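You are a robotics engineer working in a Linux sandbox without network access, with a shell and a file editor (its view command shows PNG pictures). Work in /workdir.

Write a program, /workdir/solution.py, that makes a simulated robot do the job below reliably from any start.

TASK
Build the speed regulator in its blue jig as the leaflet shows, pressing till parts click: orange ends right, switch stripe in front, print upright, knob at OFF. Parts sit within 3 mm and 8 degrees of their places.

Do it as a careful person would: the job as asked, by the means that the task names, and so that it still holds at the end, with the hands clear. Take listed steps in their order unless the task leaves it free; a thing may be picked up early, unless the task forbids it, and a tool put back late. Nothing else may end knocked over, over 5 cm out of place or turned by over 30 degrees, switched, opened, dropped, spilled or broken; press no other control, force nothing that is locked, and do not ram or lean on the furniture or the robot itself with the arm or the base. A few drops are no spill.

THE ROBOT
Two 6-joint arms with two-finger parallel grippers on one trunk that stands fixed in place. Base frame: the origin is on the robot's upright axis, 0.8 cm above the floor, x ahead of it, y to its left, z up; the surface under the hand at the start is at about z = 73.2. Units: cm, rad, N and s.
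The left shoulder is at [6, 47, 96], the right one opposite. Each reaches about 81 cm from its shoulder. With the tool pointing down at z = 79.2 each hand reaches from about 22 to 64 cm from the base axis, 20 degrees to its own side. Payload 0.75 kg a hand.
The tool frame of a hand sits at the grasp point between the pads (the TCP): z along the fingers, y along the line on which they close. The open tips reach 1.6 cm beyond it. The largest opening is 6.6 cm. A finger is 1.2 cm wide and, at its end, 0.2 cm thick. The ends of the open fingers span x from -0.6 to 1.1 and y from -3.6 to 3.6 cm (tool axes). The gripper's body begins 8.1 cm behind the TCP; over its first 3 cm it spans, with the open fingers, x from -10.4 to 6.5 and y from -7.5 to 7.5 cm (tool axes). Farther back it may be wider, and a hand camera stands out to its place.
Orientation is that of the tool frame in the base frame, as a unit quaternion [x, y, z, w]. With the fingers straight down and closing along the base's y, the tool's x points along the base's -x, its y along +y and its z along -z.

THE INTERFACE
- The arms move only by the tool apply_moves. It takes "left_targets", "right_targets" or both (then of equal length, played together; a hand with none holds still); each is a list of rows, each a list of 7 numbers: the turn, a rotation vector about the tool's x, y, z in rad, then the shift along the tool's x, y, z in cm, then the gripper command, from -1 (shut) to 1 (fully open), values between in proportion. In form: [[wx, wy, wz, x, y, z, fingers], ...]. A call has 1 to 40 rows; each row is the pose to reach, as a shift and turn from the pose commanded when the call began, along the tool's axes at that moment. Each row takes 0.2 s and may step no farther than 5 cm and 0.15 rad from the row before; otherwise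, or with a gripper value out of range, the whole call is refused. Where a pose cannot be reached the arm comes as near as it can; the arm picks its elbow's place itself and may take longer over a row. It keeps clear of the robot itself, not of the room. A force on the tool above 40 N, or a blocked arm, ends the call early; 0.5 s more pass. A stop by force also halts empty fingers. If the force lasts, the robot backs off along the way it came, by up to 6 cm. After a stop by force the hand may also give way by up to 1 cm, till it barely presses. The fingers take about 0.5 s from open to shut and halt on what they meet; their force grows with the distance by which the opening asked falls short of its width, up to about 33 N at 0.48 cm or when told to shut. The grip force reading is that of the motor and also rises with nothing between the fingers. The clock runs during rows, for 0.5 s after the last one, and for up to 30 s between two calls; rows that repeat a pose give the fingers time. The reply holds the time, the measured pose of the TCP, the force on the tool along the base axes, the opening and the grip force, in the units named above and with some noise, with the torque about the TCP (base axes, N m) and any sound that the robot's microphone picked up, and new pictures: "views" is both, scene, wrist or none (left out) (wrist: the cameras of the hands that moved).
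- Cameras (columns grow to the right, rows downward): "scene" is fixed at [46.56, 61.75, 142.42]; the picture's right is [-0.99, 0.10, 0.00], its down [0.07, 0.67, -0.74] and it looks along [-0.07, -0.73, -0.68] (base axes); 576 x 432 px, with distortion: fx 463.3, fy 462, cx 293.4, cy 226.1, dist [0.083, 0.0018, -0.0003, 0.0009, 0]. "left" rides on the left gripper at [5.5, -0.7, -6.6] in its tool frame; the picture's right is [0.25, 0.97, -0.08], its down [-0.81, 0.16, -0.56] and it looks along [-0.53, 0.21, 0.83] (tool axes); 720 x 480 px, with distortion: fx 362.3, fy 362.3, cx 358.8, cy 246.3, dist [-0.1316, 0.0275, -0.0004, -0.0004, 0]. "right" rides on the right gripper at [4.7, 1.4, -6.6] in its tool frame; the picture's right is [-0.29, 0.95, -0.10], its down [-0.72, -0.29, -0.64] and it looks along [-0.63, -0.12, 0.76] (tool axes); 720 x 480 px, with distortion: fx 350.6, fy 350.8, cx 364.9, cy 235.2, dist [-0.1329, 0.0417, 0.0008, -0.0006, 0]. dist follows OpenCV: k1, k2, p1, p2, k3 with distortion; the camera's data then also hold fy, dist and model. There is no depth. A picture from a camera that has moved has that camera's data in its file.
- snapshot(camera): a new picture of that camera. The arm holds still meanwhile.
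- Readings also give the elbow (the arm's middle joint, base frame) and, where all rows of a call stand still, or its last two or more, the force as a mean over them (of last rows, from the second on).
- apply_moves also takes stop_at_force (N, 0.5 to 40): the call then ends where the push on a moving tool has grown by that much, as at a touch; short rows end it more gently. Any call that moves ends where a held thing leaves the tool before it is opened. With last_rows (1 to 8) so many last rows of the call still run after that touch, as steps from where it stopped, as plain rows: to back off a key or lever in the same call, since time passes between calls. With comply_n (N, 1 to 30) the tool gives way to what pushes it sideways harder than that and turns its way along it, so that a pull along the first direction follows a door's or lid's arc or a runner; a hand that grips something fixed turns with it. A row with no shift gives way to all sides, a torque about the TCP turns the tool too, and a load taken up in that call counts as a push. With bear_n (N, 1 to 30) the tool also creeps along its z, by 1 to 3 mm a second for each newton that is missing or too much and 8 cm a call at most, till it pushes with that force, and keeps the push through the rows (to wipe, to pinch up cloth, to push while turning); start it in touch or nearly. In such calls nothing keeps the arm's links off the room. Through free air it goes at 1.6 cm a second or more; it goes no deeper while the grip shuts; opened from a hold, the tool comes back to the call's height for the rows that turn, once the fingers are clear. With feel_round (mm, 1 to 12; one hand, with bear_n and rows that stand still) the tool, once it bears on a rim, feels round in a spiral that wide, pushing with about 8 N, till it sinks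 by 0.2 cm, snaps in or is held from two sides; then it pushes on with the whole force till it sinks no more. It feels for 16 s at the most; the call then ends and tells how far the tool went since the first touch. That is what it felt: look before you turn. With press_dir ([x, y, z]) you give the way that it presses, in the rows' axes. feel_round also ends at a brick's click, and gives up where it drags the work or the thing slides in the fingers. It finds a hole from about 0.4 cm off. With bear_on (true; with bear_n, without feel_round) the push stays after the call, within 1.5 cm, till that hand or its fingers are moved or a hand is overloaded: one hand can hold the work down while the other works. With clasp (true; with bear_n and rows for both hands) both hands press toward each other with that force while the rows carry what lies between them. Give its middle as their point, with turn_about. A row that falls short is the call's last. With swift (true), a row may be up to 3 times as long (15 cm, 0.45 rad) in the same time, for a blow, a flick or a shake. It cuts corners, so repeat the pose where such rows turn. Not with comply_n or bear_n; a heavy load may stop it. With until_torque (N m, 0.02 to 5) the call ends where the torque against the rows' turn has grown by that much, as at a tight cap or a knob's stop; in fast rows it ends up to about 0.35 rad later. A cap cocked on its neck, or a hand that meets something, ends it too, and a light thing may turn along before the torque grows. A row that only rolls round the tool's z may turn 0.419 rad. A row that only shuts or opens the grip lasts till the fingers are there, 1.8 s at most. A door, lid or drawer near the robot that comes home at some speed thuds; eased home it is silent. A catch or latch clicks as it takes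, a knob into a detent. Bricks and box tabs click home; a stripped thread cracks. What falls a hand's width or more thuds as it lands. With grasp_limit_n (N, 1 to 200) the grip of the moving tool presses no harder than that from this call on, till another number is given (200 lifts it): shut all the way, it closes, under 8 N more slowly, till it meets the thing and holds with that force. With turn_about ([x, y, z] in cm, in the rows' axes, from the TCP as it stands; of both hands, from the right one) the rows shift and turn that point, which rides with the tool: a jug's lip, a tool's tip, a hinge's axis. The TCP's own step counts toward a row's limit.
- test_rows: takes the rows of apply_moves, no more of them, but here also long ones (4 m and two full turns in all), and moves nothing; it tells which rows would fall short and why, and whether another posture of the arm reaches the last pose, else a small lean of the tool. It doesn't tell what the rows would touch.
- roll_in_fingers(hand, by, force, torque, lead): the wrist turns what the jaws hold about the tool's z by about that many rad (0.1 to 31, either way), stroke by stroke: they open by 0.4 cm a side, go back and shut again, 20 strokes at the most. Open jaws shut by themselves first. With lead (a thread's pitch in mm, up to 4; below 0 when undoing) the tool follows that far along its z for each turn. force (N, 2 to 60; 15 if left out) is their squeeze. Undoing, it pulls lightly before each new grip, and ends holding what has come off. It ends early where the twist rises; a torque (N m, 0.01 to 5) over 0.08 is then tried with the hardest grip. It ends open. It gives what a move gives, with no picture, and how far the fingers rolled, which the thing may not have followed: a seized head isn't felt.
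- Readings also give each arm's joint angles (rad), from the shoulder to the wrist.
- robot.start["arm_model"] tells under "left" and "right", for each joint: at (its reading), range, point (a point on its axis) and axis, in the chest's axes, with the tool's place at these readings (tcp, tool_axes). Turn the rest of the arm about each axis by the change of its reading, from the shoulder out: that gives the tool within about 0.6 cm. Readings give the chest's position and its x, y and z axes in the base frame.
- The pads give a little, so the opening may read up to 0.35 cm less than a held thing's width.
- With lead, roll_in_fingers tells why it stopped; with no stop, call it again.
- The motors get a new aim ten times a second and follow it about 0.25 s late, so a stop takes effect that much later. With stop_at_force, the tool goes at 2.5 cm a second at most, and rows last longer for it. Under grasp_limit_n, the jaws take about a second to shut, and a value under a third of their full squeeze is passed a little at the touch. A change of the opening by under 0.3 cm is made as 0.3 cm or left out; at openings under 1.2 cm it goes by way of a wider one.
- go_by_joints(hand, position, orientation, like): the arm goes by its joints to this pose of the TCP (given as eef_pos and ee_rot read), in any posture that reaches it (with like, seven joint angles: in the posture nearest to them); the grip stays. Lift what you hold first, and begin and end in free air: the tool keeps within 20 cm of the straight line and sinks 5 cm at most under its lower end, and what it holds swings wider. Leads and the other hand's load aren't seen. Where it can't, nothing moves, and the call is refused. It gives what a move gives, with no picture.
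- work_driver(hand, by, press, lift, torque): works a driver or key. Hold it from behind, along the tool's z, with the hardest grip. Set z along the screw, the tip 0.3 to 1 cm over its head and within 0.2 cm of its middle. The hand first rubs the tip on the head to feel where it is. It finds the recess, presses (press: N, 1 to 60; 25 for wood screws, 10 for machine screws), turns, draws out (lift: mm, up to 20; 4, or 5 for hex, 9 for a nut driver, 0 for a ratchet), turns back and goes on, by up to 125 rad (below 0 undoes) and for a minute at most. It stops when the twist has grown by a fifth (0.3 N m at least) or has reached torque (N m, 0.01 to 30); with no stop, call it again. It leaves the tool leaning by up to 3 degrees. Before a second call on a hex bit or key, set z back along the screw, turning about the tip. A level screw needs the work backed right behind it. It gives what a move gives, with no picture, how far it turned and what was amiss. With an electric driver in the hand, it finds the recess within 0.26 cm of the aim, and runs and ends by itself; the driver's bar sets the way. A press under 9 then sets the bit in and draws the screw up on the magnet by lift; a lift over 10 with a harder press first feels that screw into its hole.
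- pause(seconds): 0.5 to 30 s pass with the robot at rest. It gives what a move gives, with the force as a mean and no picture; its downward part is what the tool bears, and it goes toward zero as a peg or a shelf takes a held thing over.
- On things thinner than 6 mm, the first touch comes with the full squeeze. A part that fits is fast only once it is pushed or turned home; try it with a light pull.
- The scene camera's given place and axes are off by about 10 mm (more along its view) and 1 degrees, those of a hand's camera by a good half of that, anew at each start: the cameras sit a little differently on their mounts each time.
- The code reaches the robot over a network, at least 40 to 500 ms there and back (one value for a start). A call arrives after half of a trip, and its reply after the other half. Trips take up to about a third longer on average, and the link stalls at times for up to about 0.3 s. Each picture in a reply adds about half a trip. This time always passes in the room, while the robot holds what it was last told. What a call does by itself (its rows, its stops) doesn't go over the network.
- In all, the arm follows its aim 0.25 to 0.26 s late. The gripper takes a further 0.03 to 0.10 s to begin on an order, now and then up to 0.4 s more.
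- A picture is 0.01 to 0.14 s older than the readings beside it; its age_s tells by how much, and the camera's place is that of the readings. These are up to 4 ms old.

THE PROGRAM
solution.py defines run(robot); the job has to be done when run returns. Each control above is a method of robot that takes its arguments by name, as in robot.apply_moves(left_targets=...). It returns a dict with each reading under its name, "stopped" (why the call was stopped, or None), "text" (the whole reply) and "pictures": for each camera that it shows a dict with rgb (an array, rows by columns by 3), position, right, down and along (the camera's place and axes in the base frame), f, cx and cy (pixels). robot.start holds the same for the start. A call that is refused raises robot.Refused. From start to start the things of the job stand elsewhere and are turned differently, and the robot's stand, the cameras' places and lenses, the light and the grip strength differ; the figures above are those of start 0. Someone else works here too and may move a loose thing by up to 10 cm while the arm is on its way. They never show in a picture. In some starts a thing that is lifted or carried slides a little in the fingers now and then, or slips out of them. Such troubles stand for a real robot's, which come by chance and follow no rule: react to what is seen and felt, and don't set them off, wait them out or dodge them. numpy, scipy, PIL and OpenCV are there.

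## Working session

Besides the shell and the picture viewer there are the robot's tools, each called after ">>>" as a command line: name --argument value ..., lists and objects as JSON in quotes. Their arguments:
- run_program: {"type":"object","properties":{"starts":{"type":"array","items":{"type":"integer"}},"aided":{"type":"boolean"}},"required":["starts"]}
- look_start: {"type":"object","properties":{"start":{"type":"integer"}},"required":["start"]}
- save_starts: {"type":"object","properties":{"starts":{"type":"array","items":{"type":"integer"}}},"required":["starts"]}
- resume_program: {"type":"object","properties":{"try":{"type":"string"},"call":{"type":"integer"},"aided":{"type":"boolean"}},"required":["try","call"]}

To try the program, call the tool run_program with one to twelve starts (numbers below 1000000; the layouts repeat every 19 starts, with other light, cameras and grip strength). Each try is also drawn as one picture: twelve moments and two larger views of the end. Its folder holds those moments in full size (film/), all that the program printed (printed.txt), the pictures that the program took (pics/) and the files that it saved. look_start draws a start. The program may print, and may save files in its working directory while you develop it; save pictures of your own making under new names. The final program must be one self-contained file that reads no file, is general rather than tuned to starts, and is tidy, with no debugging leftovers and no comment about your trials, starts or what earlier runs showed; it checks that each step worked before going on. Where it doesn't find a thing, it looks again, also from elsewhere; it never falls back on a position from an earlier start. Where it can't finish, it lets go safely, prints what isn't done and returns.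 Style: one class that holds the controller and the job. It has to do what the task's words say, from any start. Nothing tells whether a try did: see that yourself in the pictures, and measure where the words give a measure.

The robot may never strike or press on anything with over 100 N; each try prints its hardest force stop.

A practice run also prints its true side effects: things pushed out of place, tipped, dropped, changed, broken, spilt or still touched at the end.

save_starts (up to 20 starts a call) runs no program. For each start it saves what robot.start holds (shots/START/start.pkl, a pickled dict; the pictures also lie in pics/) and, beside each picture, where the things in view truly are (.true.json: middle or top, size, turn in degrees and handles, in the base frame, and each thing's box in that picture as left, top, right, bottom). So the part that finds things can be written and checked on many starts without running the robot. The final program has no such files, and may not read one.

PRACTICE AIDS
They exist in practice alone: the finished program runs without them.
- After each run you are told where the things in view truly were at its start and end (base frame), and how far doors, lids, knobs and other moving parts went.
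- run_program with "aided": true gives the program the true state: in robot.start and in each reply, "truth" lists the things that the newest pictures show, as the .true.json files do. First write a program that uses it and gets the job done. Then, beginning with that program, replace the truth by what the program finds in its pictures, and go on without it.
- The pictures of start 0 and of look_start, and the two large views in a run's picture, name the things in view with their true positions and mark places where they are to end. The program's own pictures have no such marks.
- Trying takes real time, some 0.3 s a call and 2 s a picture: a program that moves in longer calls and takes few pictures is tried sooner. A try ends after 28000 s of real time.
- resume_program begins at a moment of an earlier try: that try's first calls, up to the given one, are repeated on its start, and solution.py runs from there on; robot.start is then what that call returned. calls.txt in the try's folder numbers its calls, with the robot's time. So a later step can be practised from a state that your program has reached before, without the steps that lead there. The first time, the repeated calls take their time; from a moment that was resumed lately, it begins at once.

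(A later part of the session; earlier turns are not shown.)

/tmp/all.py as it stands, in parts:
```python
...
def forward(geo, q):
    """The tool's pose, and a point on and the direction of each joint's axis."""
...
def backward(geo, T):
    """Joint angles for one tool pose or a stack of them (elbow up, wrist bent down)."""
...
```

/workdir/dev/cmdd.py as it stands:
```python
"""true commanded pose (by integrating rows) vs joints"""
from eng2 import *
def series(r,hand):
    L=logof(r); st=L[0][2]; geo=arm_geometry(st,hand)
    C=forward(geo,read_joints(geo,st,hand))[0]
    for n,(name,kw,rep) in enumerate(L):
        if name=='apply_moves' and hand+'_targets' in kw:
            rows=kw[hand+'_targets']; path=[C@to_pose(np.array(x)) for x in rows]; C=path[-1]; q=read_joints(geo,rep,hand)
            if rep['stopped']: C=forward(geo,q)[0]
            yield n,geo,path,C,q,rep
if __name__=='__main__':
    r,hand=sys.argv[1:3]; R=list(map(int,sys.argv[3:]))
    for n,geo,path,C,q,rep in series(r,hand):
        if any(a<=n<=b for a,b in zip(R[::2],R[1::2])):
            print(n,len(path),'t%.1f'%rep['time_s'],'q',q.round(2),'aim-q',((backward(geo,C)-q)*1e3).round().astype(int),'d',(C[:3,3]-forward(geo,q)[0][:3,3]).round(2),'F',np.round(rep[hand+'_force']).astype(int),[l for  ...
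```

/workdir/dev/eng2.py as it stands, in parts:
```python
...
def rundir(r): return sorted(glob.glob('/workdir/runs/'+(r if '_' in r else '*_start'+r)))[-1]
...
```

View /tmp/m.png

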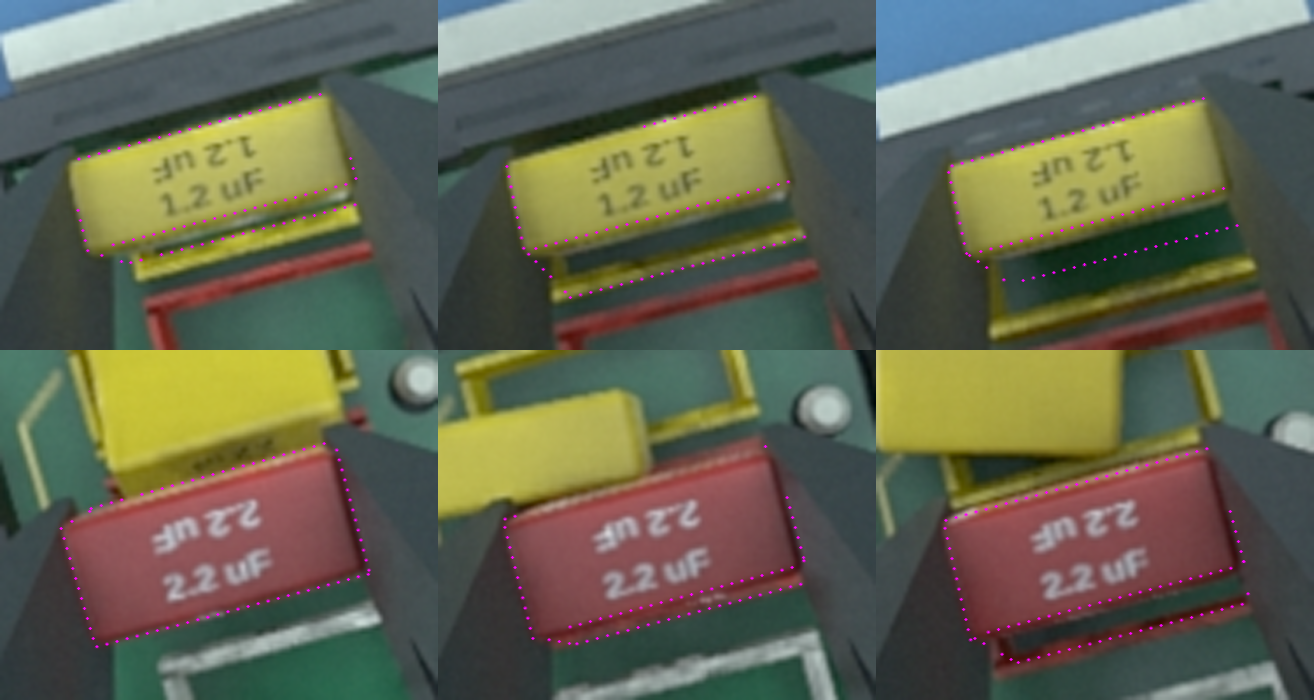

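```bash
cd /workdir/dev && export OMP_NUM_THREADS=1 OPENBLAS_NUM_THREADS=1 && cat > desc.py <<'E'
from cmdd import *
import re
for r in sys.argv[1:]:
    D=[(int(m[1]),int(m[2])) for m in re.finditer(r'^(\d+) +descend x(\d+)',open(rundir(r)+'/trace.txt').read(),re.M)]
    S={n:(h,geo,path,C,q) for h in('left','right') for n,geo,path,C,q,rep in series(r,h)}
    for n,k in D:
        if k<4: continue
        h,geo=S[n][:2]; lag=np.array([backward(geo,S[i][3])-S[i][4] for i in range(n-k+1,n+1)])*1e3
        d=np.array([S[i][3][:3,3]-forward(geo,S[i][4])[0][:3,3] for i in range(n-k+1,n+1)])
        way=(backward(geo,S[n][2][-1])-backward(geo,S[n][2][-6]))*1e3
        print(n,k,h[0],S[n][4][1:5].round(2),'way',way.round().astype(int),'lag',lag.mean(0).round().astype(int),'sd',lag.std(0,ddof=1).round(1),'xyz sd',d.std(0,ddof=1).round(2))
E
python3 desc.py 018_start24 018_start27
```

```text
75 4 l [0.95 0.95 0.08 1.19] way [ -9  61  24  11 -35 -12] lag [-1 17  1  1  2  0] sd [1.  0.3 1.9 2.4 3.1 1.2] xyz sd [0.03 0.05 0.07]
83 7 l [0.95 0.95 0.06 1.19] way [ -9  62   9  11 -34 -12] lag [-2 18 -2  1  3  0] sd [1.3 3.6 7.  3.  6.8 2. ] xyz sd [0.08 0.07 0.1 ]
101 4 l [0.93 1.04 0.01 1.18] way [ -9  63   5  -4 -33  12] lag [-1 16  1 -4 -1  8] sd [1.4 3.5 4.8 1.8 4.  2. ] xyz sd [0.15 0.05 0.13]
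123 4 l [ 0.85  1.27 -0.05  1.08] way [ -8  65   4 -11 -33  12] lag [-2 16  7  5 -3 -6] sd [1.2 1.  3.  3.8 2.7 4.9] xyz sd [0.07 0.06 0.1 ]
134 6 l [ 0.92  1.04 -0.09  1.32] way [ -9  63  21 -11 -33  12] lag [-3 17  2 -5 -1 -2] sd [1.3 1.7 3.7 2.1 2.4 3.2] xyz sd [0.09 0.09 0.15]
176 7 r [ 1.16  0.62 -0.09  1.25] way [  9  66   4 -11 -31  12] lag [  3 -13  25 -12 -16   7] sd [1.4 4.3 7.8 2.3 4.6 2.1] xyz sd [0.08 0.1  0.16]
202 4 l [0.84 1.19 0.03 1.1 ] way [ -9  63  20  11 -34 -12] lag [-3 19  2 -1 -2 -4] sd [0.4 0.9 2.  3.2 2.4 2.2] xyz sd [0.08 0.11 0.1 ]
231 4 l [0.82 1.25 0.29 0.89] way [ -9  64  20  12 -33 -16] lag [-3 19  6 -4 -2 -3] sd [0.9 3.2 5.2 3.6 3.5 4.6] xyz sd [0.04 0.03 0.07]
279 5 l [ 0.96  0.96 -0.03  1.28] way [ -9  63  21 -11 -33  12] lag [-1 17  6 -5 -3  0] sd [0.9 1.9 5.8 2.2 5.7 2.2] xyz sd [0.08 0.07 0.11]
296 4 l [1.15 0.71 0.37 0.9 ] way [ -9  69  -2   5 -28 -17] lag [-2 12  6  3 -8 -6] sd [1.2 2.8 5.3 2.8 6.  2.6] xyz sd [0.09 0.03 0.12]
321 4 l [0.97 1.   0.02 1.17] way [ -9  66   5 -11 -31   4] lag [-2 16 10 -1 -2 -3] sd [1.3 3.2 6.6 0.6 7.7 3.4] xyz sd [0.09 0.04 0.05]
64 8 r [1.08 0.78 0.36 1.05] way [ -9  66  19  12 -29 -17] lag [ -3   0  18   7 -13  -6] sd [1.4 2.9 3.4 3.1 2.9 3.4] xyz sd [0.07 0.07 0.16]
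102 5 l [ 0.75  1.4  -0.08  0.97] way [  3  68  11  -4 -30   4] lag [ -2  38  -3 -25 -35  19] sd [2.3 3.7 6.3 3.6 4.  3. ] xyz sd [0.09 0.12 0.08]
183 7 r [1.06 1.   1.05 0.78] way [ -9  70 -20  25 -18 -32] lag [-2 12 -6  0 -7  3] sd [1.6 1.1 2.9 2.7 2.4 4. ] xyz sd [0.09 0.06 0.08]
232 8 r [1.11 0.68 0.4  1.07] way [  9  66  18  12 -29 -18] lag [ 3 15 -2 -1 -2 -4] sd [1.2 4.6 9.  2.3 4.5 3.3] xyz sd [0.11 0.1  0.19]
241 4 r [1.02 0.97 0.76 0.83] way [  9  68 -18  21 -24 -28] lag [ 2 13 -8 -1 -1 -5] sd [0.1 3.  7.9 1.2 4.1 3.4] xyz sd [0.06 0.08 0.08]
246 4 r [1.02 1.07 1.08 0.78] way [  9  70 -20  25 -18 -32] lag [  1  17 -15  -4   1  -1] sd [1.2 2.  2.7 3.9 2.6 4.1] xyz sd [0.04 0.07 0.06]
280 5 r [1.07 0.8  0.5  0.97] way [  9  65  23  15 -29 -22] lag [ 2 18 -4  6  4  0] sd [1.1 4.4 6.2 2.5 5.3 4. ] xyz sd [0.09 0.06 0.21]
288 4 r [1.03 0.98 0.83 0.83] way [ -9  68 -16  22 -23 -30] lag [ -4  18 -10   6   3   3] sd [1.5 1.1 2.7 2.4 3.1 2.9] xyz sd [0.05 0.09 0.11]
293 4 r [1.05 0.88 0.64 0.91] way [  9  67 -17  18 -26 -25] lag [  1  16 -10  11  -1  -6] sd [0.8 2.6 5.5 3.2 2.4 4. ] xyz sd [0.05 0.07 0.05]
333 4 r [0.67 1.59 0.34 0.95] way [-10  63  20  13 -34 -19] lag [ -3  16  -2 -22   2  14] sd [0.9 2.6 4.6 3.9 4.8 1.8] xyz sd [0.07 0.05 0.04]
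367 8 r [1.11 0.64 0.26 1.17] way [ -9  65  19   3 -31  -6] lag [ 0 35  7 -5 -8  0] sd [ 4.1 10.5 12.   3.9  6.9  4. ] xyz sd [0.15 0.36 0.49]
376 8 r [1.15 0.6  0.24 1.21] way [ -5  61  26  11 -34 -15] lag [ 1 36  9 -6 -7  0] sd [ 6.4  8.  14.6  5.1 11.   3. ] xyz sd [0.36 0.38 0.69]
383 6 r [1.14 0.6  0.22 1.2 ] way [ -9  62  26  11 -34 -14] lag [-1 12  9 -1 -8  1] sd [0.9 5.1 7.7 2.6 7.7 0.8] xyz sd [0.08 0.08 0.13]
429 8 r [1.09 0.67 0.26 1.17] way [ -9  62  26  11 -34 -15] lag [-1 15  1 -2 -3  4] sd [ 1.1  6.  11.5  1.5  5.8  3.4] xyz sd [0.08 0.08 0.14]
435 5 r [1.11 0.65 0.26 1.18] way [ -9  61  27  11 -34 -15] lag [ 0 15  2 -3 -2  2] sd [1.  3.8 6.7 0.6 5.5 1.5] xyz sd [0.07 0.03 0.07]
459 5 r [1.07 0.61 0.05 1.26] way [ -9  55  40  11 -42 -12] lag [-2 11 10  3 -4 -2] sd [1.  1.5 4.9 2.4 4.1 3. ] xyz sd [0.02 0.05 0.12]
464 4 r [1.04 0.67 0.03 1.21] way [ -9  57  35   4 -39  -4] lag [-1 16  4 -1 -2  0] sd [1.2 2.2 3.4 3.2 3.6 3.1] xyz sd [0.05 0.02 0.1 ]
```

```bash
cd /workdir && ls && wc -l src/*.py dev/*.py && cat build.sh && cat src/a_geom.py src/b_solid.py
```

```text
build.sh
dev
pics
runs
shots
solution.py
src
start0
    76 src/a_geom.py
    59 src/b_solid.py
   134 src/c_parts.py
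   266 src/d_vision.py
    99 src/e_arm.py
   184 src/f_find.py
    57 src/g_plan.py
    13 src/l_consts.py
    26 src/m_class.py
    78 src/n_map.py
   150 src/o_move.py
   196 src/p_see.py
    83 src/q_plan.py
   138 src/r_job.py
     2 src/z_run.py
    58 dev/base.py
    15 dev/cmdd.py
    42 dev/col.py
    47 dev/ctl.py
    20 dev/ctl0.py
    65 dev/dbg.py
    11 dev/desc.py
    31 dev/det.py
    13 dev/ed.py
    47 dev/eng.py
    78 dev/eng2.py
    45 dev/expl.py
    34 dev/fing.py
    25 dev/fitm.py
    15 dev/jc.py
    22 dev/jigs.py
    22 dev/kin.py
    38 dev/kinfit.py
    11 dev/lay.py
     1 dev/laytab.py
    22 dev/leaf.py
    23 dev/lg.py
    10 dev/mklay.py
    88 dev/mod.py
    10 dev/mont.py
     9 dev/pl.py
    29 dev/pt.py
    15 dev/rec.py
    20 dev/rep.py
    12 dev/t.py
    10 dev/x_survey.py
  2449 total
#!/bin/bash
# build.sh [dev-file ...]: concatenates src and the given dev pieces into solution.py
cd /workdir; cat src/*.py > solution.py
for f in "$@"; do cat dev/$f.py >> solution.py; done
python3 -m py_compile solution.py && wc -l solution.py; rm -rf __pycache__
import itertools
from types import SimpleNamespace as Record

import cv2
import numpy as np
from scipy.spatial.transform import Rotation

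# ---------------------------------------------------------------- poses (4 x 4, cm)

UP = np.array([0.0, 0.0, 1.0])


def pose(turn=(0, 0, 0), shift=(0, 0, 0)):
    T = np.eye(4)
    T[:3, :3] = cv2.Rodrigues(np.array(turn, float))[0]
    T[:3, 3] = shift
    return T


def slide(x=0.0, y=0.0, z=0.0):
    return pose(shift=(x, y, z))


def spin(x=0.0, y=0.0, z=0.0):
    return pose(turn=(x, y, z))


def inv(T):
    U = np.eye(4)
    U[:3, :3] = T[:3, :3].T
    U[:3, 3] = -U[:3, :3] @ T[:3, 3]
    return U


def to_pose(six):
    return pose(six[:3], six[3:6])


def to_six(T):
    return np.concatenate([cv2.Rodrigues(T[:3, :3])[0][:, 0], T[:3, 3]])


def carry(T, points):
    return np.asarray(points, float) @ T[:3, :3].T + T[:3, 3]


def norm(v):
    return np.sqrt(np.sum(np.square(v), axis=-1))


def unit(v):
    return v / np.maximum(norm(v), 1e-12)[..., None]


def yaw_of(T):
    return np.arctan2(T[1, 0] - T[0, 1], T[0, 0] + T[1, 1])


def tilt_of(T):
    return np.arccos(np.clip(T[2, 2], -1, 1))


def adjoint(T):
    """Maps a small motion in the frame T to the same motion in T's parent frame."""
    A = np.zeros((6, 6))
    A[:3, :3] = A[3:, 3:] = T[:3, :3]
    x, y, z = T[:3, 3]
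    A[3:, :3] = np.array([[0, -z, y], [z, 0, -x], [-y, x, 0]]) @ T[:3, :3]
    return A


def certainty(turn, shift):
    """Information matrix of a pose known to these standard deviations (rad, cm)."""
    return np.diag(np.concatenate([np.ones(3) * turn, np.ones(3) * shift]) ** -2.0)


# ---------------------------------------------------------------- solids

def loft(rings, colour, rounding=0.0, lines="all"):
    """Convex solid through rings of corners; lines tells which edges to look for: all, rim or none."""
    rings = np.array(rings, float)
    m, n = rings.shape[:2]
    corners = rings.reshape(-1, 3)
    faces = [list(range(n)), list(range((m - 1) * n, m * n))]
    edges = []
    for j, i in itertools.product(range(m), range(n)):
        a, b = j * n + i, j * n + (i + 1) % n
        edges.append((a, b, 2 + a - n if j else 0, 2 + a if j < m - 1 else 1))
        if j < m - 1:
            faces.append([a, b, b + n, a + n])
            edges.append((b, b + n, 2 + a, 2 + b))
    planes = []
    for face in faces:
        p = corners[face]
        normal = unit(np.cross(p, np.roll(p, -1, 0)).sum(0))
        normal *= np.sign(normal @ (p.mean(0) - corners.mean(0)))
        planes.append([*normal, normal @ p.mean(0)])
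    return Record(corners=corners, edges=np.array(edges), planes=np.array(planes),
                  colour=colour, rounding=rounding, lines=lines)


def ring(x, y, half_x, half_y, z):
    return [(x + i * half_x, y + j * half_y, z) for i, j in ((-1, -1), (1, -1), (1, 1), (-1, 1))]


def block(x, y, half_x, half_y, low, high, colour, bevel=(0, 0, 0), **style):
    """A box; bevel cuts (x, y) off its top on the side that the sign names, down to that depth."""
    cut_x, cut_y, depth = bevel
    rings = [ring(x, y, half_x, half_y, low), ring(x, y, half_x, half_y, high - depth)]
    if depth:
        rings.append(ring(x - cut_x / 2, y - cut_y / 2, half_x - abs(cut_x) / 2, half_y - abs(cut_y) / 2, high))
    return loft(rings, colour, **style)


def drum(x, y, profile, colour, sides=24, **style):
    a = np.arange(sides) * 2 * np.pi / sides
    return loft([np.stack([x + r * np.cos(a), y + r * np.sin(a), 0 * a + z], 1) for r, z in profile],
                colour, **style)


def shape(solids):
    """Joins solids into one rigid shape with common corner, face and edge tables."""
    corner_at = np.cumsum([0] + [len(s.corners) for s in solids])
    face_at = np.cumsum([0] + [len(s.planes) for s in solids])
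    lined = [k for k, s in enumerate(solids) if s.lines != "none"]
    return Record(
        solids=solids, corner_at=corner_at, face_at=face_at,
        corners=np.vstack([s.corners for s in solids]),
        planes=np.vstack([s.planes for s in solids]),
        colours=np.vstack([np.tile(s.colour, (len(s.planes), 1)) for s in solids]).astype(float),
        edges=np.vstack([solids[k].edges + np.repeat([corner_at[k], face_at[k]], 2) for k in lined]),
        creases=np.concatenate([np.full(len(solids[k].edges), solids[k].lines == "all") for k in lined]),
        rounding=np.concatenate([np.full(len(solids[k].edges), solids[k].rounding) for k in lined]))
```

```bash
cd /workdir && cat src/c_parts.py src/d_vision.py
```

```text
# ---------------------------------------------------------------- the jig, the parts and the hand
# A part's frame: x toward the orange end, y toward the far side, z up from its foot.

TABLE, DARK, WHITE, GREY = (113, 157, 146), (66, 70, 74), (212, 213, 215), (128, 139, 146)
ORANGE, YELLOW, RED, BLUE = (215, 125, 68), (219, 196, 72), (188, 84, 88), (66, 110, 181)
JIG_BLUE, GREEN, BRASS, STEEL = (80, 127, 178), (68, 116, 82), (152, 137, 76), (172, 190, 182)
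IVORY, BLACK = (248, 249, 238), (45, 45, 45)
SIDES = (-1, 1)
ALONG, ACROSS = 0.0, np.pi / 2
RACK_HEIGHT = 1.2                       # a flat part may lie on a rack
TIP = np.array([0.32, 0.0, 1.6])        # middle of the fingers' ends in the tool frame


def mark(x, y, half_x, half_y, z, colour, lines="none"):
    return block(x, y, half_x, half_y, z, z + 0.02, colour, lines=lines)


def finger_section(side, opening, z):
    k = (TIP[2] - z) / 4
    front, back = 0.82 + 0.8 * k, -0.187 - 1.422 * k
    inner, outer = side * (opening / 2 + 0.01 + 0.389 * k), side * (opening / 2 + 0.17 + 1.747 * k)
    return [(front, inner, z), (front, outer, z), (back, outer, z), (back, inner, z)]


def fingers(opening):
    blades = [loft([finger_section(s, opening, z) for z in (-6, TIP[2])], BLACK, lines="rim") for s in SIDES]
    roots = [block(0, s * (opening / 2 + 3.6), 1.8, 1.9, -7, -3, BLACK, lines="none") for s in SIDES]
    return shape(blades + roots)


def jig_solids():
    solids = [block(0, 0, 8, 4.6, 0, 1, JIG_BLUE, rounding=0.2), mark(7, 0, 0.6, 1.2, 1, ORANGE, "all")]
    for i in SIDES:
        solids.append(block(5.555 * i, 0, 0.305, 2, 1, 1.7, WHITE, (-0.15 * i, 0, 0.23)))
        for j in SIDES:
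            solids.append(block(4 * i, 3.155 * j, 0.8, 0.305, 1, 1.7, WHITE, (0, -0.15 * j, 0.23)))
            solids.append(drum(7.1 * i, 3.6 * j, [(0.45, 1), (0.45, 1.25)], STEEL, 6, lines="none"))
    return solids


def backplate_solids():
    solids = [block(0, 0, 5.2, 2.8, 0, 0.55, DARK, lines="rim"), mark(5.05, 0, 0.13, 1.6, 1.02, ORANGE, "all")]
    for i in SIDES:
        solids.append(block(4.89 * i, 0, 0.31, 2.8, 0.55, 1.02, DARK))
        solids.append(block(0, 2.54 * i, 4.58, 0.26, 0.55, 1.02, DARK))
        solids.append(block(4.72 * i, 0, 0.143, 1.6, 1.02, 1.55, ORANGE if i > 0 else DARK, (0.135 * i, 0, 0.27)))
        solids += [block(3.41 * i, 2.375 * j, 0.7, 0.097, 1.02, 1.55, DARK, (0, 0.12 * j, 0.27)) for j in SIDES]
    return solids + [drum(x, 1.73, [(0.195, 0.55), (0.195, 1.14), (0.1, 1.26)], WHITE, 12, lines="rim")
                     for x in (-3, 1.2)]


def board_solids():
    solids = [block(0, 0, 4.45, 2.15, 0, 0.2, GREEN), block(3.8, 0, 0.5, 1.1, 0.2, 1.79, ORANGE, rounding=0.08)]
    solids += [drum(x, 1.725, [(0.26, 0.2), (0.26, 0.202)], DARK, 12) for x in (-3, 1.2)]
    for i in SIDES:
        solids.append(drum(3.8, 0.55 * i, [(0.3, 1.79), (0.3, 1.9)], STEEL, 6, lines="none"))
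        for x, half, colour in ((-3.7, 0.39, YELLOW), (-2.3, 0.49, RED), (0, 1.04, WHITE), (2.2, 0.59, BLUE)):
            solids.append(block(x + i * (half + 0.085), 0, 0.085, 1.21, 0.2, 0.6, colour, (-0.075 * i, 0, 0.145)))
            solids.append(block(x, 1.125 * i, half, 0.085, 0.2, 0.6, colour, (0, -0.075 * i, 0.145)))
    return solids


def capacitor_solids(half, height, colour, ink):
    return [block(0, 0, half, 1, 0, height, colour, rounding=0.07), mark(0, 0, 0.6 * half, 0.42, height, ink)]


def switch_solids():
    return [block(0, 0, 1, 1, 0, 1.62, GREY, rounding=0.13), mark(0, -0.775, 0.7, 0.19, 1.62, WHITE, "all"),
            drum(0, 0, [(0.5, 1.62), (0.5, 2.19)], BRASS, 16),
            drum(0, 0, [(0.295, 2.19), (0.295, 3.9), (0.21, 4)], STEEL, 16, lines="rim")]


def cover_solids():
    ink = (190, 190, 185)
    digits = [mark(x, y, 0.2, 0.28, 2.38, ink) for x, y in ((-1.5, 1.5), (0, 2.13), (1.5, 1.5), (2.13, 0))]
    words = [mark(-2.55, 0, 0.7, 0.22, 2.38, (212, 185, 180)), mark(-3.6, -1.95, 1.07, 0.17, 2.38, ink),
             mark(3.8, -1.95, 0.75, 0.28, 2.38, ink)]
    return [block(0, 0, 5.2, 2.8, 0, 2.38, IVORY), drum(0, 0, [(0.6, 2.38), (0.6, 2.385)], DARK, 20), *digits, *words]


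def knob_solids():
    return [drum(0, 0, [(1.4, 0), (1.4, 1.6), (1.3, 1.7)], DARK, 48), mark(-0.785, 0, 0.595, 0.148, 1.7, WHITE, "all")]


def grip(heading, width, height, floor, x=0.0, tilt=0.0, cost=0.0):
    """A way to hold a part: heading of the closing line, middle of the hold, lowest place for a finger.

    With a tilt of the closing line the hand reaches farther, and the part rights itself between the pads."""
    return Record(axis=spin(z=heading)[:3, 0], width=width, middle=np.array([x, 0.0, height]), floor=floor,
                  tilt=tilt, cost=cost)


def kind(name, solids, turns=2, either_way=False, clicks=True, **fitting):
    """A kind of thing; turns tells in how many headings its outline is the same.

    A part goes on the thing named base, with its foot at seat. Coming from above it meets the guides
    when it is entry above that. Fingertips, parted by straddle, press it home at the height push."""
    form = shape(solids)
    size = np.ptp(solids[0].corners, axis=0)
    return Record(name=name, form=form, turns=turns, either_way=either_way, clicks=clicks, size=size,
                  height=form.corners[:, 2].max(), radius=norm(form.corners[:, :2]).max(),
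                  small=size.max() < 4, **fitting)


def capacitor(name, half, height, x, colour, ink):
    return kind(name + " capacitor", capacitor_solids(half, height, colour, ink), either_way=True,
                base="board", seat=slide(x, 0, 0.2), entry=0.4, push=height, straddle=0,
                grips=[grip(ACROSS, 2.0, 0.65 * height, 0.58), grip(ALONG, 2 * half, height - 0.3, height - 0.8)])


# The leaflet leans back from its foot line, which is its x axis.
LEAFLET = shape([loft([ring(0, 9.7, 21, 9.7, 0), ring(0, 13.6, 21, 0.3, 26.5)], WHITE, lines="rim")])
RACK = shape([block(0, 0, 7.5, 1.3, -1.2, -0.1, GREY)])
JIG = kind("jig", jig_solids())
PARTS = [
    kind("backplate", backplate_solids(), base="jig", seat=slide(z=1), entry=0.7, push=0.55, straddle=0,
         grips=[*(grip(ACROSS, 5.6, 0.6, 0.2, x, cost=abs(x) / 2) for x in (0, -1.7, 1.7, -3.6, 3.6)),
                *(grip(ALONG, 0.62, 0.85, 0.6, 4.89 * i, cost=3) for i in SIDES)]),
    kind("board", board_solids(), base="backplate", seat=slide(z=0.68), entry=0.87, push=0.2, straddle=0,
         grips=[grip(ACROSS, 2.2, 1.1, 0.6, 3.8), grip(ALONG, 1.0, 1.3, 0.8, 3.8, cost=0.5),
                *(grip(ACROSS, 2.42, 0.45, 0.22, x, cost=3 - x / 4) for x in (0, -2.3, -3.7))]),
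    capacitor("yellow", 0.35, 1.5, -3.7, YELLOW, (185, 165, 62)),
    capacitor("red", 0.45, 1.7, -2.3, RED, (203, 128, 130)),
    capacitor("blue", 0.55, 1.9, 2.2, BLUE, (112, 142, 196)),
    kind("switch", switch_solids(), turns=4, base="board", seat=slide(z=0.2), entry=0.4, push=1.64, straddle=1.3,
         grips=[grip(ACROSS, 2.0, 1.05, 0.6), grip(ALONG, 2.0, 1.05, 0.6)]),
    kind("cover", cover_solids(), base="backplate", seat=slide(z=1.02), entry=0.55, push=2.4, straddle=2,
         grips=[grip(ACROSS, 5.6, 1.4, 0.7 + abs(tilt), x, tilt, abs(x) / 2 + 15 * abs(tilt))
                for x in (0, -2, 2, -3.6, 3.6) for tilt in (0, -0.12, 0.12, -0.24, 0.24)]),
    kind("knob", knob_solids(), turns=36, base="switch", seat=slide(z=2.87), entry=1.13, push=1.72, straddle=1.3,
         grips=[grip(k * np.pi / 12, 2.8, 0.95, 0.35) for k in range(12)]),
]


# ---------------------------------------------------------------- fitting shapes to pictures

# Log colour as brightness and two hue axes; shading is less certain than hue, so it counts less.
TONE_AXES = np.array([[0.33, 0.34, 0.33], [0.9, -0.9, 0.0], [0.5, 0.5, -1.0]], np.float32)


def tone(rgb):
    return np.log(np.asarray(rgb, np.float32) + 25) @ TONE_AXES.T


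def as_view(picture):
    rgb = np.asarray(picture["rgb"])[..., :3].astype(np.float32)
    given = np.eye(4)
    given[:3, :3] = Rotation.from_matrix(
        np.array([picture["right"], picture["down"], picture["along"]]).T).as_matrix()
    given[:3, 3] = picture["position"]
    view = Record(rgb=rgb, given=given, blurred={}, size=np.array(rgb.shape[1::-1]),
                  f=np.array([picture["f"], picture.get("fy", picture["f"])]),
                  centre=np.array([picture["cx"], picture["cy"]]),
                  dist=np.array(picture.get("dist", np.zeros(5)), float))
    view.ground = table_tone(view)
    return view


def blurred(view, sigma):
    if sigma not in view.blurred:
        view.blurred[sigma] = cv2.GaussianBlur(view.rgb, (0, 0), sigma)
    return view.blurred[sigma]


def pixels(view, rays):
    """Pixels of rays (x / z, y / z in the camera's frame)."""
    k1, k2, p1, p2, k3 = view.dist
    x, y = rays[..., 0], rays[..., 1]
    r = np.minimum(x * x + y * y, 3.0)
    return np.stack([x * k + 2 * p1 * x * y + p2 * (r + 2 * x * x),
                     y * k + p1 * (r + 2 * y * y) + 2 * p2 * x * y], -1) * view.f + view.centre


def rays_at(view, uv):
    uv = np.asarray(uv, float)
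    rays = (uv - view.centre) / view.f
    for _ in range(12):
        rays = rays + (uv - pixels(view, rays)) / view.f
    return rays


def rays_to(points):
    return points[..., :2] / np.maximum(points[..., 2:], 0.05)


def in_picture(view, rays, margin=3):
    uv = pixels(view, rays)
    return ((uv > margin) & (uv < view.size - 1 - margin)).all(-1)


def colours_at(view, rays, sigma=0.5):
    uv = pixels(view, rays).astype(np.float32)
    flat = uv.reshape(len(uv), -1, 2)
    return cv2.remap(blurred(view, sigma), flat, None, cv2.INTER_LINEAR,
                     borderMode=cv2.BORDER_REPLICATE).reshape(*uv.shape[:-1], 3)


def smooth_terms(rays):
    x, y = rays[..., 0], rays[..., 1]
    return np.stack([1 + 0 * x, x, y, x * x, x * y, y * y], -1).astype(np.float32)


def table_tone(view):
    """The bare table's tone, which varies smoothly over a picture, as factors of smooth_terms."""
    rays = rays_at(view, np.stack(np.meshgrid(*(np.arange(6, n, 12) for n in view.size)), -1))
    tones, terms = tone(colours_at(view, rays, 2.0)).reshape(-1, 3), smooth_terms(rays).reshape(-1, 6)
    factors = np.zeros((6, 3), np.float32)
    factors[0] = tone(TABLE)
    factors[0] = np.median([factors[0], *tones[(np.abs(tones - factors[0]) < (0.45, 0.16, 0.25)).all(1)]], axis=0)
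    tones, level, factors = tones - factors[0], factors, 0 * factors
    for reach in (0.25, 0.18, 0.12, 0.1):
        bare = norm((tones - terms @ factors) * (1, 2, 2)) < reach
        factors = np.linalg.solve(terms[bare].T @ terms[bare] + 3 * np.eye(6), terms[bare].T @ tones[bare])
    return np.float32(level + factors)


def cast(rays, bodies):
    """The first body and face that each ray meets; bodies are (shape, pose in the camera)."""
    depth = np.full(len(rays), np.inf)
    owner, face = np.full(len(rays), -1), np.zeros(len(rays), int)
    x, y = rays.T
    lines = np.stack([x, y, np.ones(len(rays))])
    for b, (form, T) in enumerate(bodies):
        normals = form.planes[:, :3] @ T[:3, :3].T
        offsets = form.planes[:, 3] + normals @ T[:3, 3]
        seen = rays_to(carry(T, form.corners))
        low = np.minimum.reduceat(seen, form.corner_at[:-1])
        high = np.maximum.reduceat(seen, form.corner_at[:-1])
        near = (x >= low[:, :1]) & (x <= high[:, :1]) & (y >= low[:, 1:]) & (y <= high[:, 1:])
        for k in np.flatnonzero(near.any(1)):
            i = np.flatnonzero(near[k])
            own = slice(form.face_at[k], form.face_at[k + 1])
            slope = normals[own] @ lines[:, i] + 1e-15
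            t = offsets[own, None] / slope
            entries = np.where(slope < 0, t, -np.inf)
            enter = entries.max(0)
            hit = (enter < np.where(slope > 0, t, np.inf).min(0)) & (enter > 0) & (enter < depth[i])
            i = i[hit]
            depth[i], owner[i], face[i] = enter[hit], b, own.start + entries[:, hit].argmax(0)
    return owner, face


def shades(owner, face, bodies, up, ground):
    """Expected colour of what rays meet: faces look the darker the less they face upward."""
    colour = np.tile(np.array(ground, float), (len(owner), 1))
    for b, (form, T) in enumerate(bodies):
        f = face[owner == b]
        aside = 1 - np.maximum(form.planes[f, :3] @ (T[:3, :3].T @ up), -0.2)
        colour[owner == b] = form.colours[f] * (1 - aside[:, None] * (0.42, 0.39, 0.43))
    return colour


def outline(view, form, T, others=(), spacing=3.0, most=900):
    """Points on the visible edges of a shape, with the colour step expected across each."""
    f = view.f[0]
    eye = inv(T)[:3, 3]
    normals = form.planes[:, :3]
    facing = normals @ eye > form.planes[:, 3]
    a, b, left, right = form.edges.T
    creased = form.creases & ((normals[left] * normals[right]).sum(1) < 0.88)
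    rim = facing[left] != facing[right]
    ahead = carry(T, form.corners)
    seen = rays_to(ahead)
    length = norm(seen[a] - seen[b]) * f * (rim | (creased & facing[left]))
    length *= np.minimum(ahead[a, 2], ahead[b, 2]) > 0.5
    total = np.cumsum(length)
    spacing = max(spacing, total[-1] / (2 * most))
    marks = np.arange(spacing / 2, total[-1], spacing)
    e = np.searchsorted(total, marks)
    back = (total[e] - marks) / length[e]
    za, zb = ahead[a[e], 2], ahead[b[e], 2]
    back = back * zb / (back * zb + (1 - back) * za)
    span = form.corners[b[e]] - form.corners[a[e]]
    points = form.corners[b[e]] - back[:, None] * span
    sheer = unit(np.cross(points - eye, span))
    across = unit((sheer @ T[:3, :3].T)[:, :2])
    rays = rays_to(carry(T, points))
    bodies = [(form, T), *others]
    probes = np.array([-0.3, 0.3, -1.3, 1.3, -4.0, 4.0]) / f
    owner, face = cast((rays + probes[:, None, None] * across).reshape(-1, 2), bodies)
    tones = tone(shades(owner, face, bodies, view.up, TABLE)).reshape(6, -1, 3)
    owner, face = owner.reshape(6, -1), face.reshape(6, -1)
    step = (tones[1] + 2 * tones[3] - tones[0] - 2 * tones[2]) / 3
    own = (owner[:2] == 0) & ((face[:2] == left[e]) | (face[:2] == right[e]))
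    wide = (face[0] == face[4]) & (face[1] == face[5])
    vague = own.all(0) & wide & (norm(step) < 0.15)
    grazed = ((owner[4] > 0) & (owner[4] != owner[0])) | ((owner[5] > 0) & (owner[5] != owner[1]))
    keep = own.any(0) & ~grazed & (vague | (norm(step) >= 0.15)) & in_picture(view, rays)
    step[vague] = (0.2, 0, 0)
    corner = normals[left[e]] + normals[right[e]]
    out = np.where(rim[e, None], sheer * np.sign((sheer * corner).sum(1))[:, None], unit(corner))
    points = points + form.rounding[e, None] * (out - corner)
    return Record(points=points[keep], across=across[keep], step=step[keep], vague=vague[keep],
                  edge=e[keep], back=back[keep], bend=(out - corner)[keep], spacing=spacing,
                  wide=(owner[4] != owner[5])[keep] | wide[keep])


def likeness(seen, step, vague):
    """How well colour steps that are seen agree with the expected ones, from 0 to 1."""
    size = norm(step)[:, None]
    along = np.einsum("nkc,nc->nk", seen, step) / size
    along = np.where(vague[:, None], np.abs(along), np.maximum(along, 0))
    return (along / (norm(seen) + 0.02)) ** 3 * np.minimum(along / (0.4 * size), 1)


def edge_offsets(view, line, rays, reach):
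    """For each outline point: how far (px) the best matching edge lies across it, and how good it is."""
    pitch = 0.5 if reach <= 4 else 1.0 if reach <= 10 else 2.0
    half = int(reach / pitch) + 3
    t = np.arange(-half, half + 1) * pitch
    along = line.across[:, ::-1] * (1, -1)
    grid = (t[:, None, None] * line.across[:, None, None]
            + np.array([-1.2, 0, 1.2])[:, None] * along[:, None, None])
    rgb = colours_at(view, rays[:, None, None] + grid / view.f[0], pitch).mean(2)
    tones = tone(rgb)
    wide = np.pad(tones, ((0, 0), (1, 1), (0, 0)), "edge")
    quality = likeness(wide[:, 6:] - wide[:, :-6], line.step, line.vague)[:, 1:-1]
    slope = norm(rgb[:, 4:] - rgb[:, :-4])
    before, here, after = slope[:, :-2], slope[:, 1:-1], slope[:, 2:]
    quality = quality * ((here >= before) & (here > after))
    t = t[3:-3]
    best = (quality * np.sqrt(here) * np.exp(-(t / reach) ** 2)).argmax(1)
    i = np.arange(len(rays)), best
    nudge = 0.5 * (after[i] - before[i]) / np.maximum(2 * here[i] - before[i] - after[i], 1e-6)
    return t[best] + np.clip(nudge, -0.5, 0.5) * pitch, quality[i]


def edge_errors(view, line, T, targets):
    """Distances (px) of outline points from their edges, and their change with a motion of the shape."""
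    ahead = carry(T, line.points)
    rays = rays_to(ahead)
    pull = np.column_stack([line.across, -(line.across * rays).sum(1)]) * view.f[0] / ahead[:, 2:]
    pull = pull @ T[:3, :3]
    return ((rays - targets) * line.across).sum(1) * view.f[0], np.hstack([np.cross(line.points, pull), pull])


def refine(view, form, T, prior, others=(), reaches=(8, 5, 3, 2, 2), anchor=None):
    """Fits a shape's pose in the camera to the picture's edges, starting from T.

    prior is the information matrix of the belief that the pose is anchor (T if left out).
    The result holds the pose, the picture's own information and the share of edges found."""
    anchor = T if anchor is None else anchor
    fit = Record(T=T, info=np.zeros((6, 6)), push=np.zeros(6), score=0.0, length=0.0)
    line = drawn = None
    for reach in reaches:
        if line is None or np.abs(rays_to(carry(T, line.points)) - drawn).max() * view.f[0] > 1.5:
            line = outline(view, form, T, others, most=900 if reach <= 4 else 400)
            drawn = rays_to(carry(T, line.points))
        if len(line.points) < 8:
            return Record(T=T, info=np.zeros((6, 6)), push=np.zeros(6), score=0.0, length=0.0)
        rays = rays_to(carry(T, line.points))
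        offsets, quality = edge_offsets(view, line, rays, reach)
        targets = rays + offsets[:, None] * line.across / view.f[0]
        trust = quality / (0.25 + 0.06 * np.bincount(line.edge)[line.edge]) * np.where(line.vague, 0.15, 1)
        for width in np.maximum(reach * np.array([0.8, 0.5, 0.3, 0.25]), 0.9):
            errors, J = edge_errors(view, line, T, targets)
            weights = trust / (1 + (errors / width) ** 2) ** 2 / width ** 2
            fit.info, fit.push = J.T @ (weights[:, None] * J), J.T @ (weights * errors)
            change = -np.linalg.solve(fit.info + prior, fit.push + prior @ to_six(inv(anchor) @ T))
            T = T @ to_pose(change)
            fit.push = fit.push + fit.info @ change
        found = np.minimum(quality * 1.5, 1) * np.exp(-(errors / 1.5) ** 2)
        fit.T, fit.length, fit.line, fit.targets, fit.weights = T, len(found) * line.spacing, line, targets, weights
        fit.score = float(np.average(found, weights=np.minimum(norm(line.step), 0.6)))
    return fit


def evidence(fit, radius):
    """What a fit tells, given the pictures' own faults: errors root @ motion + bias of unit spread.

    Depth comes from the apparent size alone, so it is the least sure, and the more so for small things."""
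    ray = np.append(np.zeros(3), inv(fit.T)[:3, 3]) * (0.002 + 0.025 / radius)
    floor = np.linalg.inv(certainty(0.02 / radius, 0.012)) + np.outer(ray, ray)
    blunt = np.linalg.inv(np.eye(6) + fit.info @ floor / 2) / 2
    values, vectors = np.linalg.eigh(blunt @ fit.info)
    values = np.sqrt(np.maximum(values, 1e-6))
    return values[:, None] * vectors.T, vectors.T @ blunt @ fit.push / values


def shifts(view, form, T, reach, others=(), count=2):
    """The best few placements of a shape within reach (px) of T in the picture, as (score, pose)."""
    line = outline(view, form, T, others, most=160)
    if len(line.points) < 8:
        return []
    extent = np.ptp(rays_to(carry(T, line.points)), axis=0).max() * view.f[0]
    pitch = 1.0 if extent < 40 and reach < 15 else 2.0 if extent < 130 and reach < 50 else 4.0
    ticks = np.arange(-int(reach / pitch), int(reach / pitch) + 1) * pitch / view.f[0]
    moves = np.stack(np.meshgrid(ticks, ticks), -1).reshape(-1, 2)
    rays = rays_to(carry(T, line.points))[:, None] + moves
    side = line.across[:, None] * (0.5 + pitch) / view.f[0]
    seen = tone(colours_at(view, rays + side, pitch / 2)) - tone(colours_at(view, rays - side, pitch / 2))
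    scores = np.average(likeness(seen, line.step, line.vague), axis=0,
                        weights=np.minimum(norm(line.step), 0.6) * (0.3 + line.wide))
    table = scores.reshape(len(ticks), -1)
    peaks = np.flatnonzero(table == cv2.dilate(table, np.ones((5, 5))))
    depth = carry(T, line.points)[:, 2].mean()
    return [(scores[k], slide(*moves[k] * depth) @ T) for k in peaks[np.argsort(-scores[peaks])[:count]]]
```

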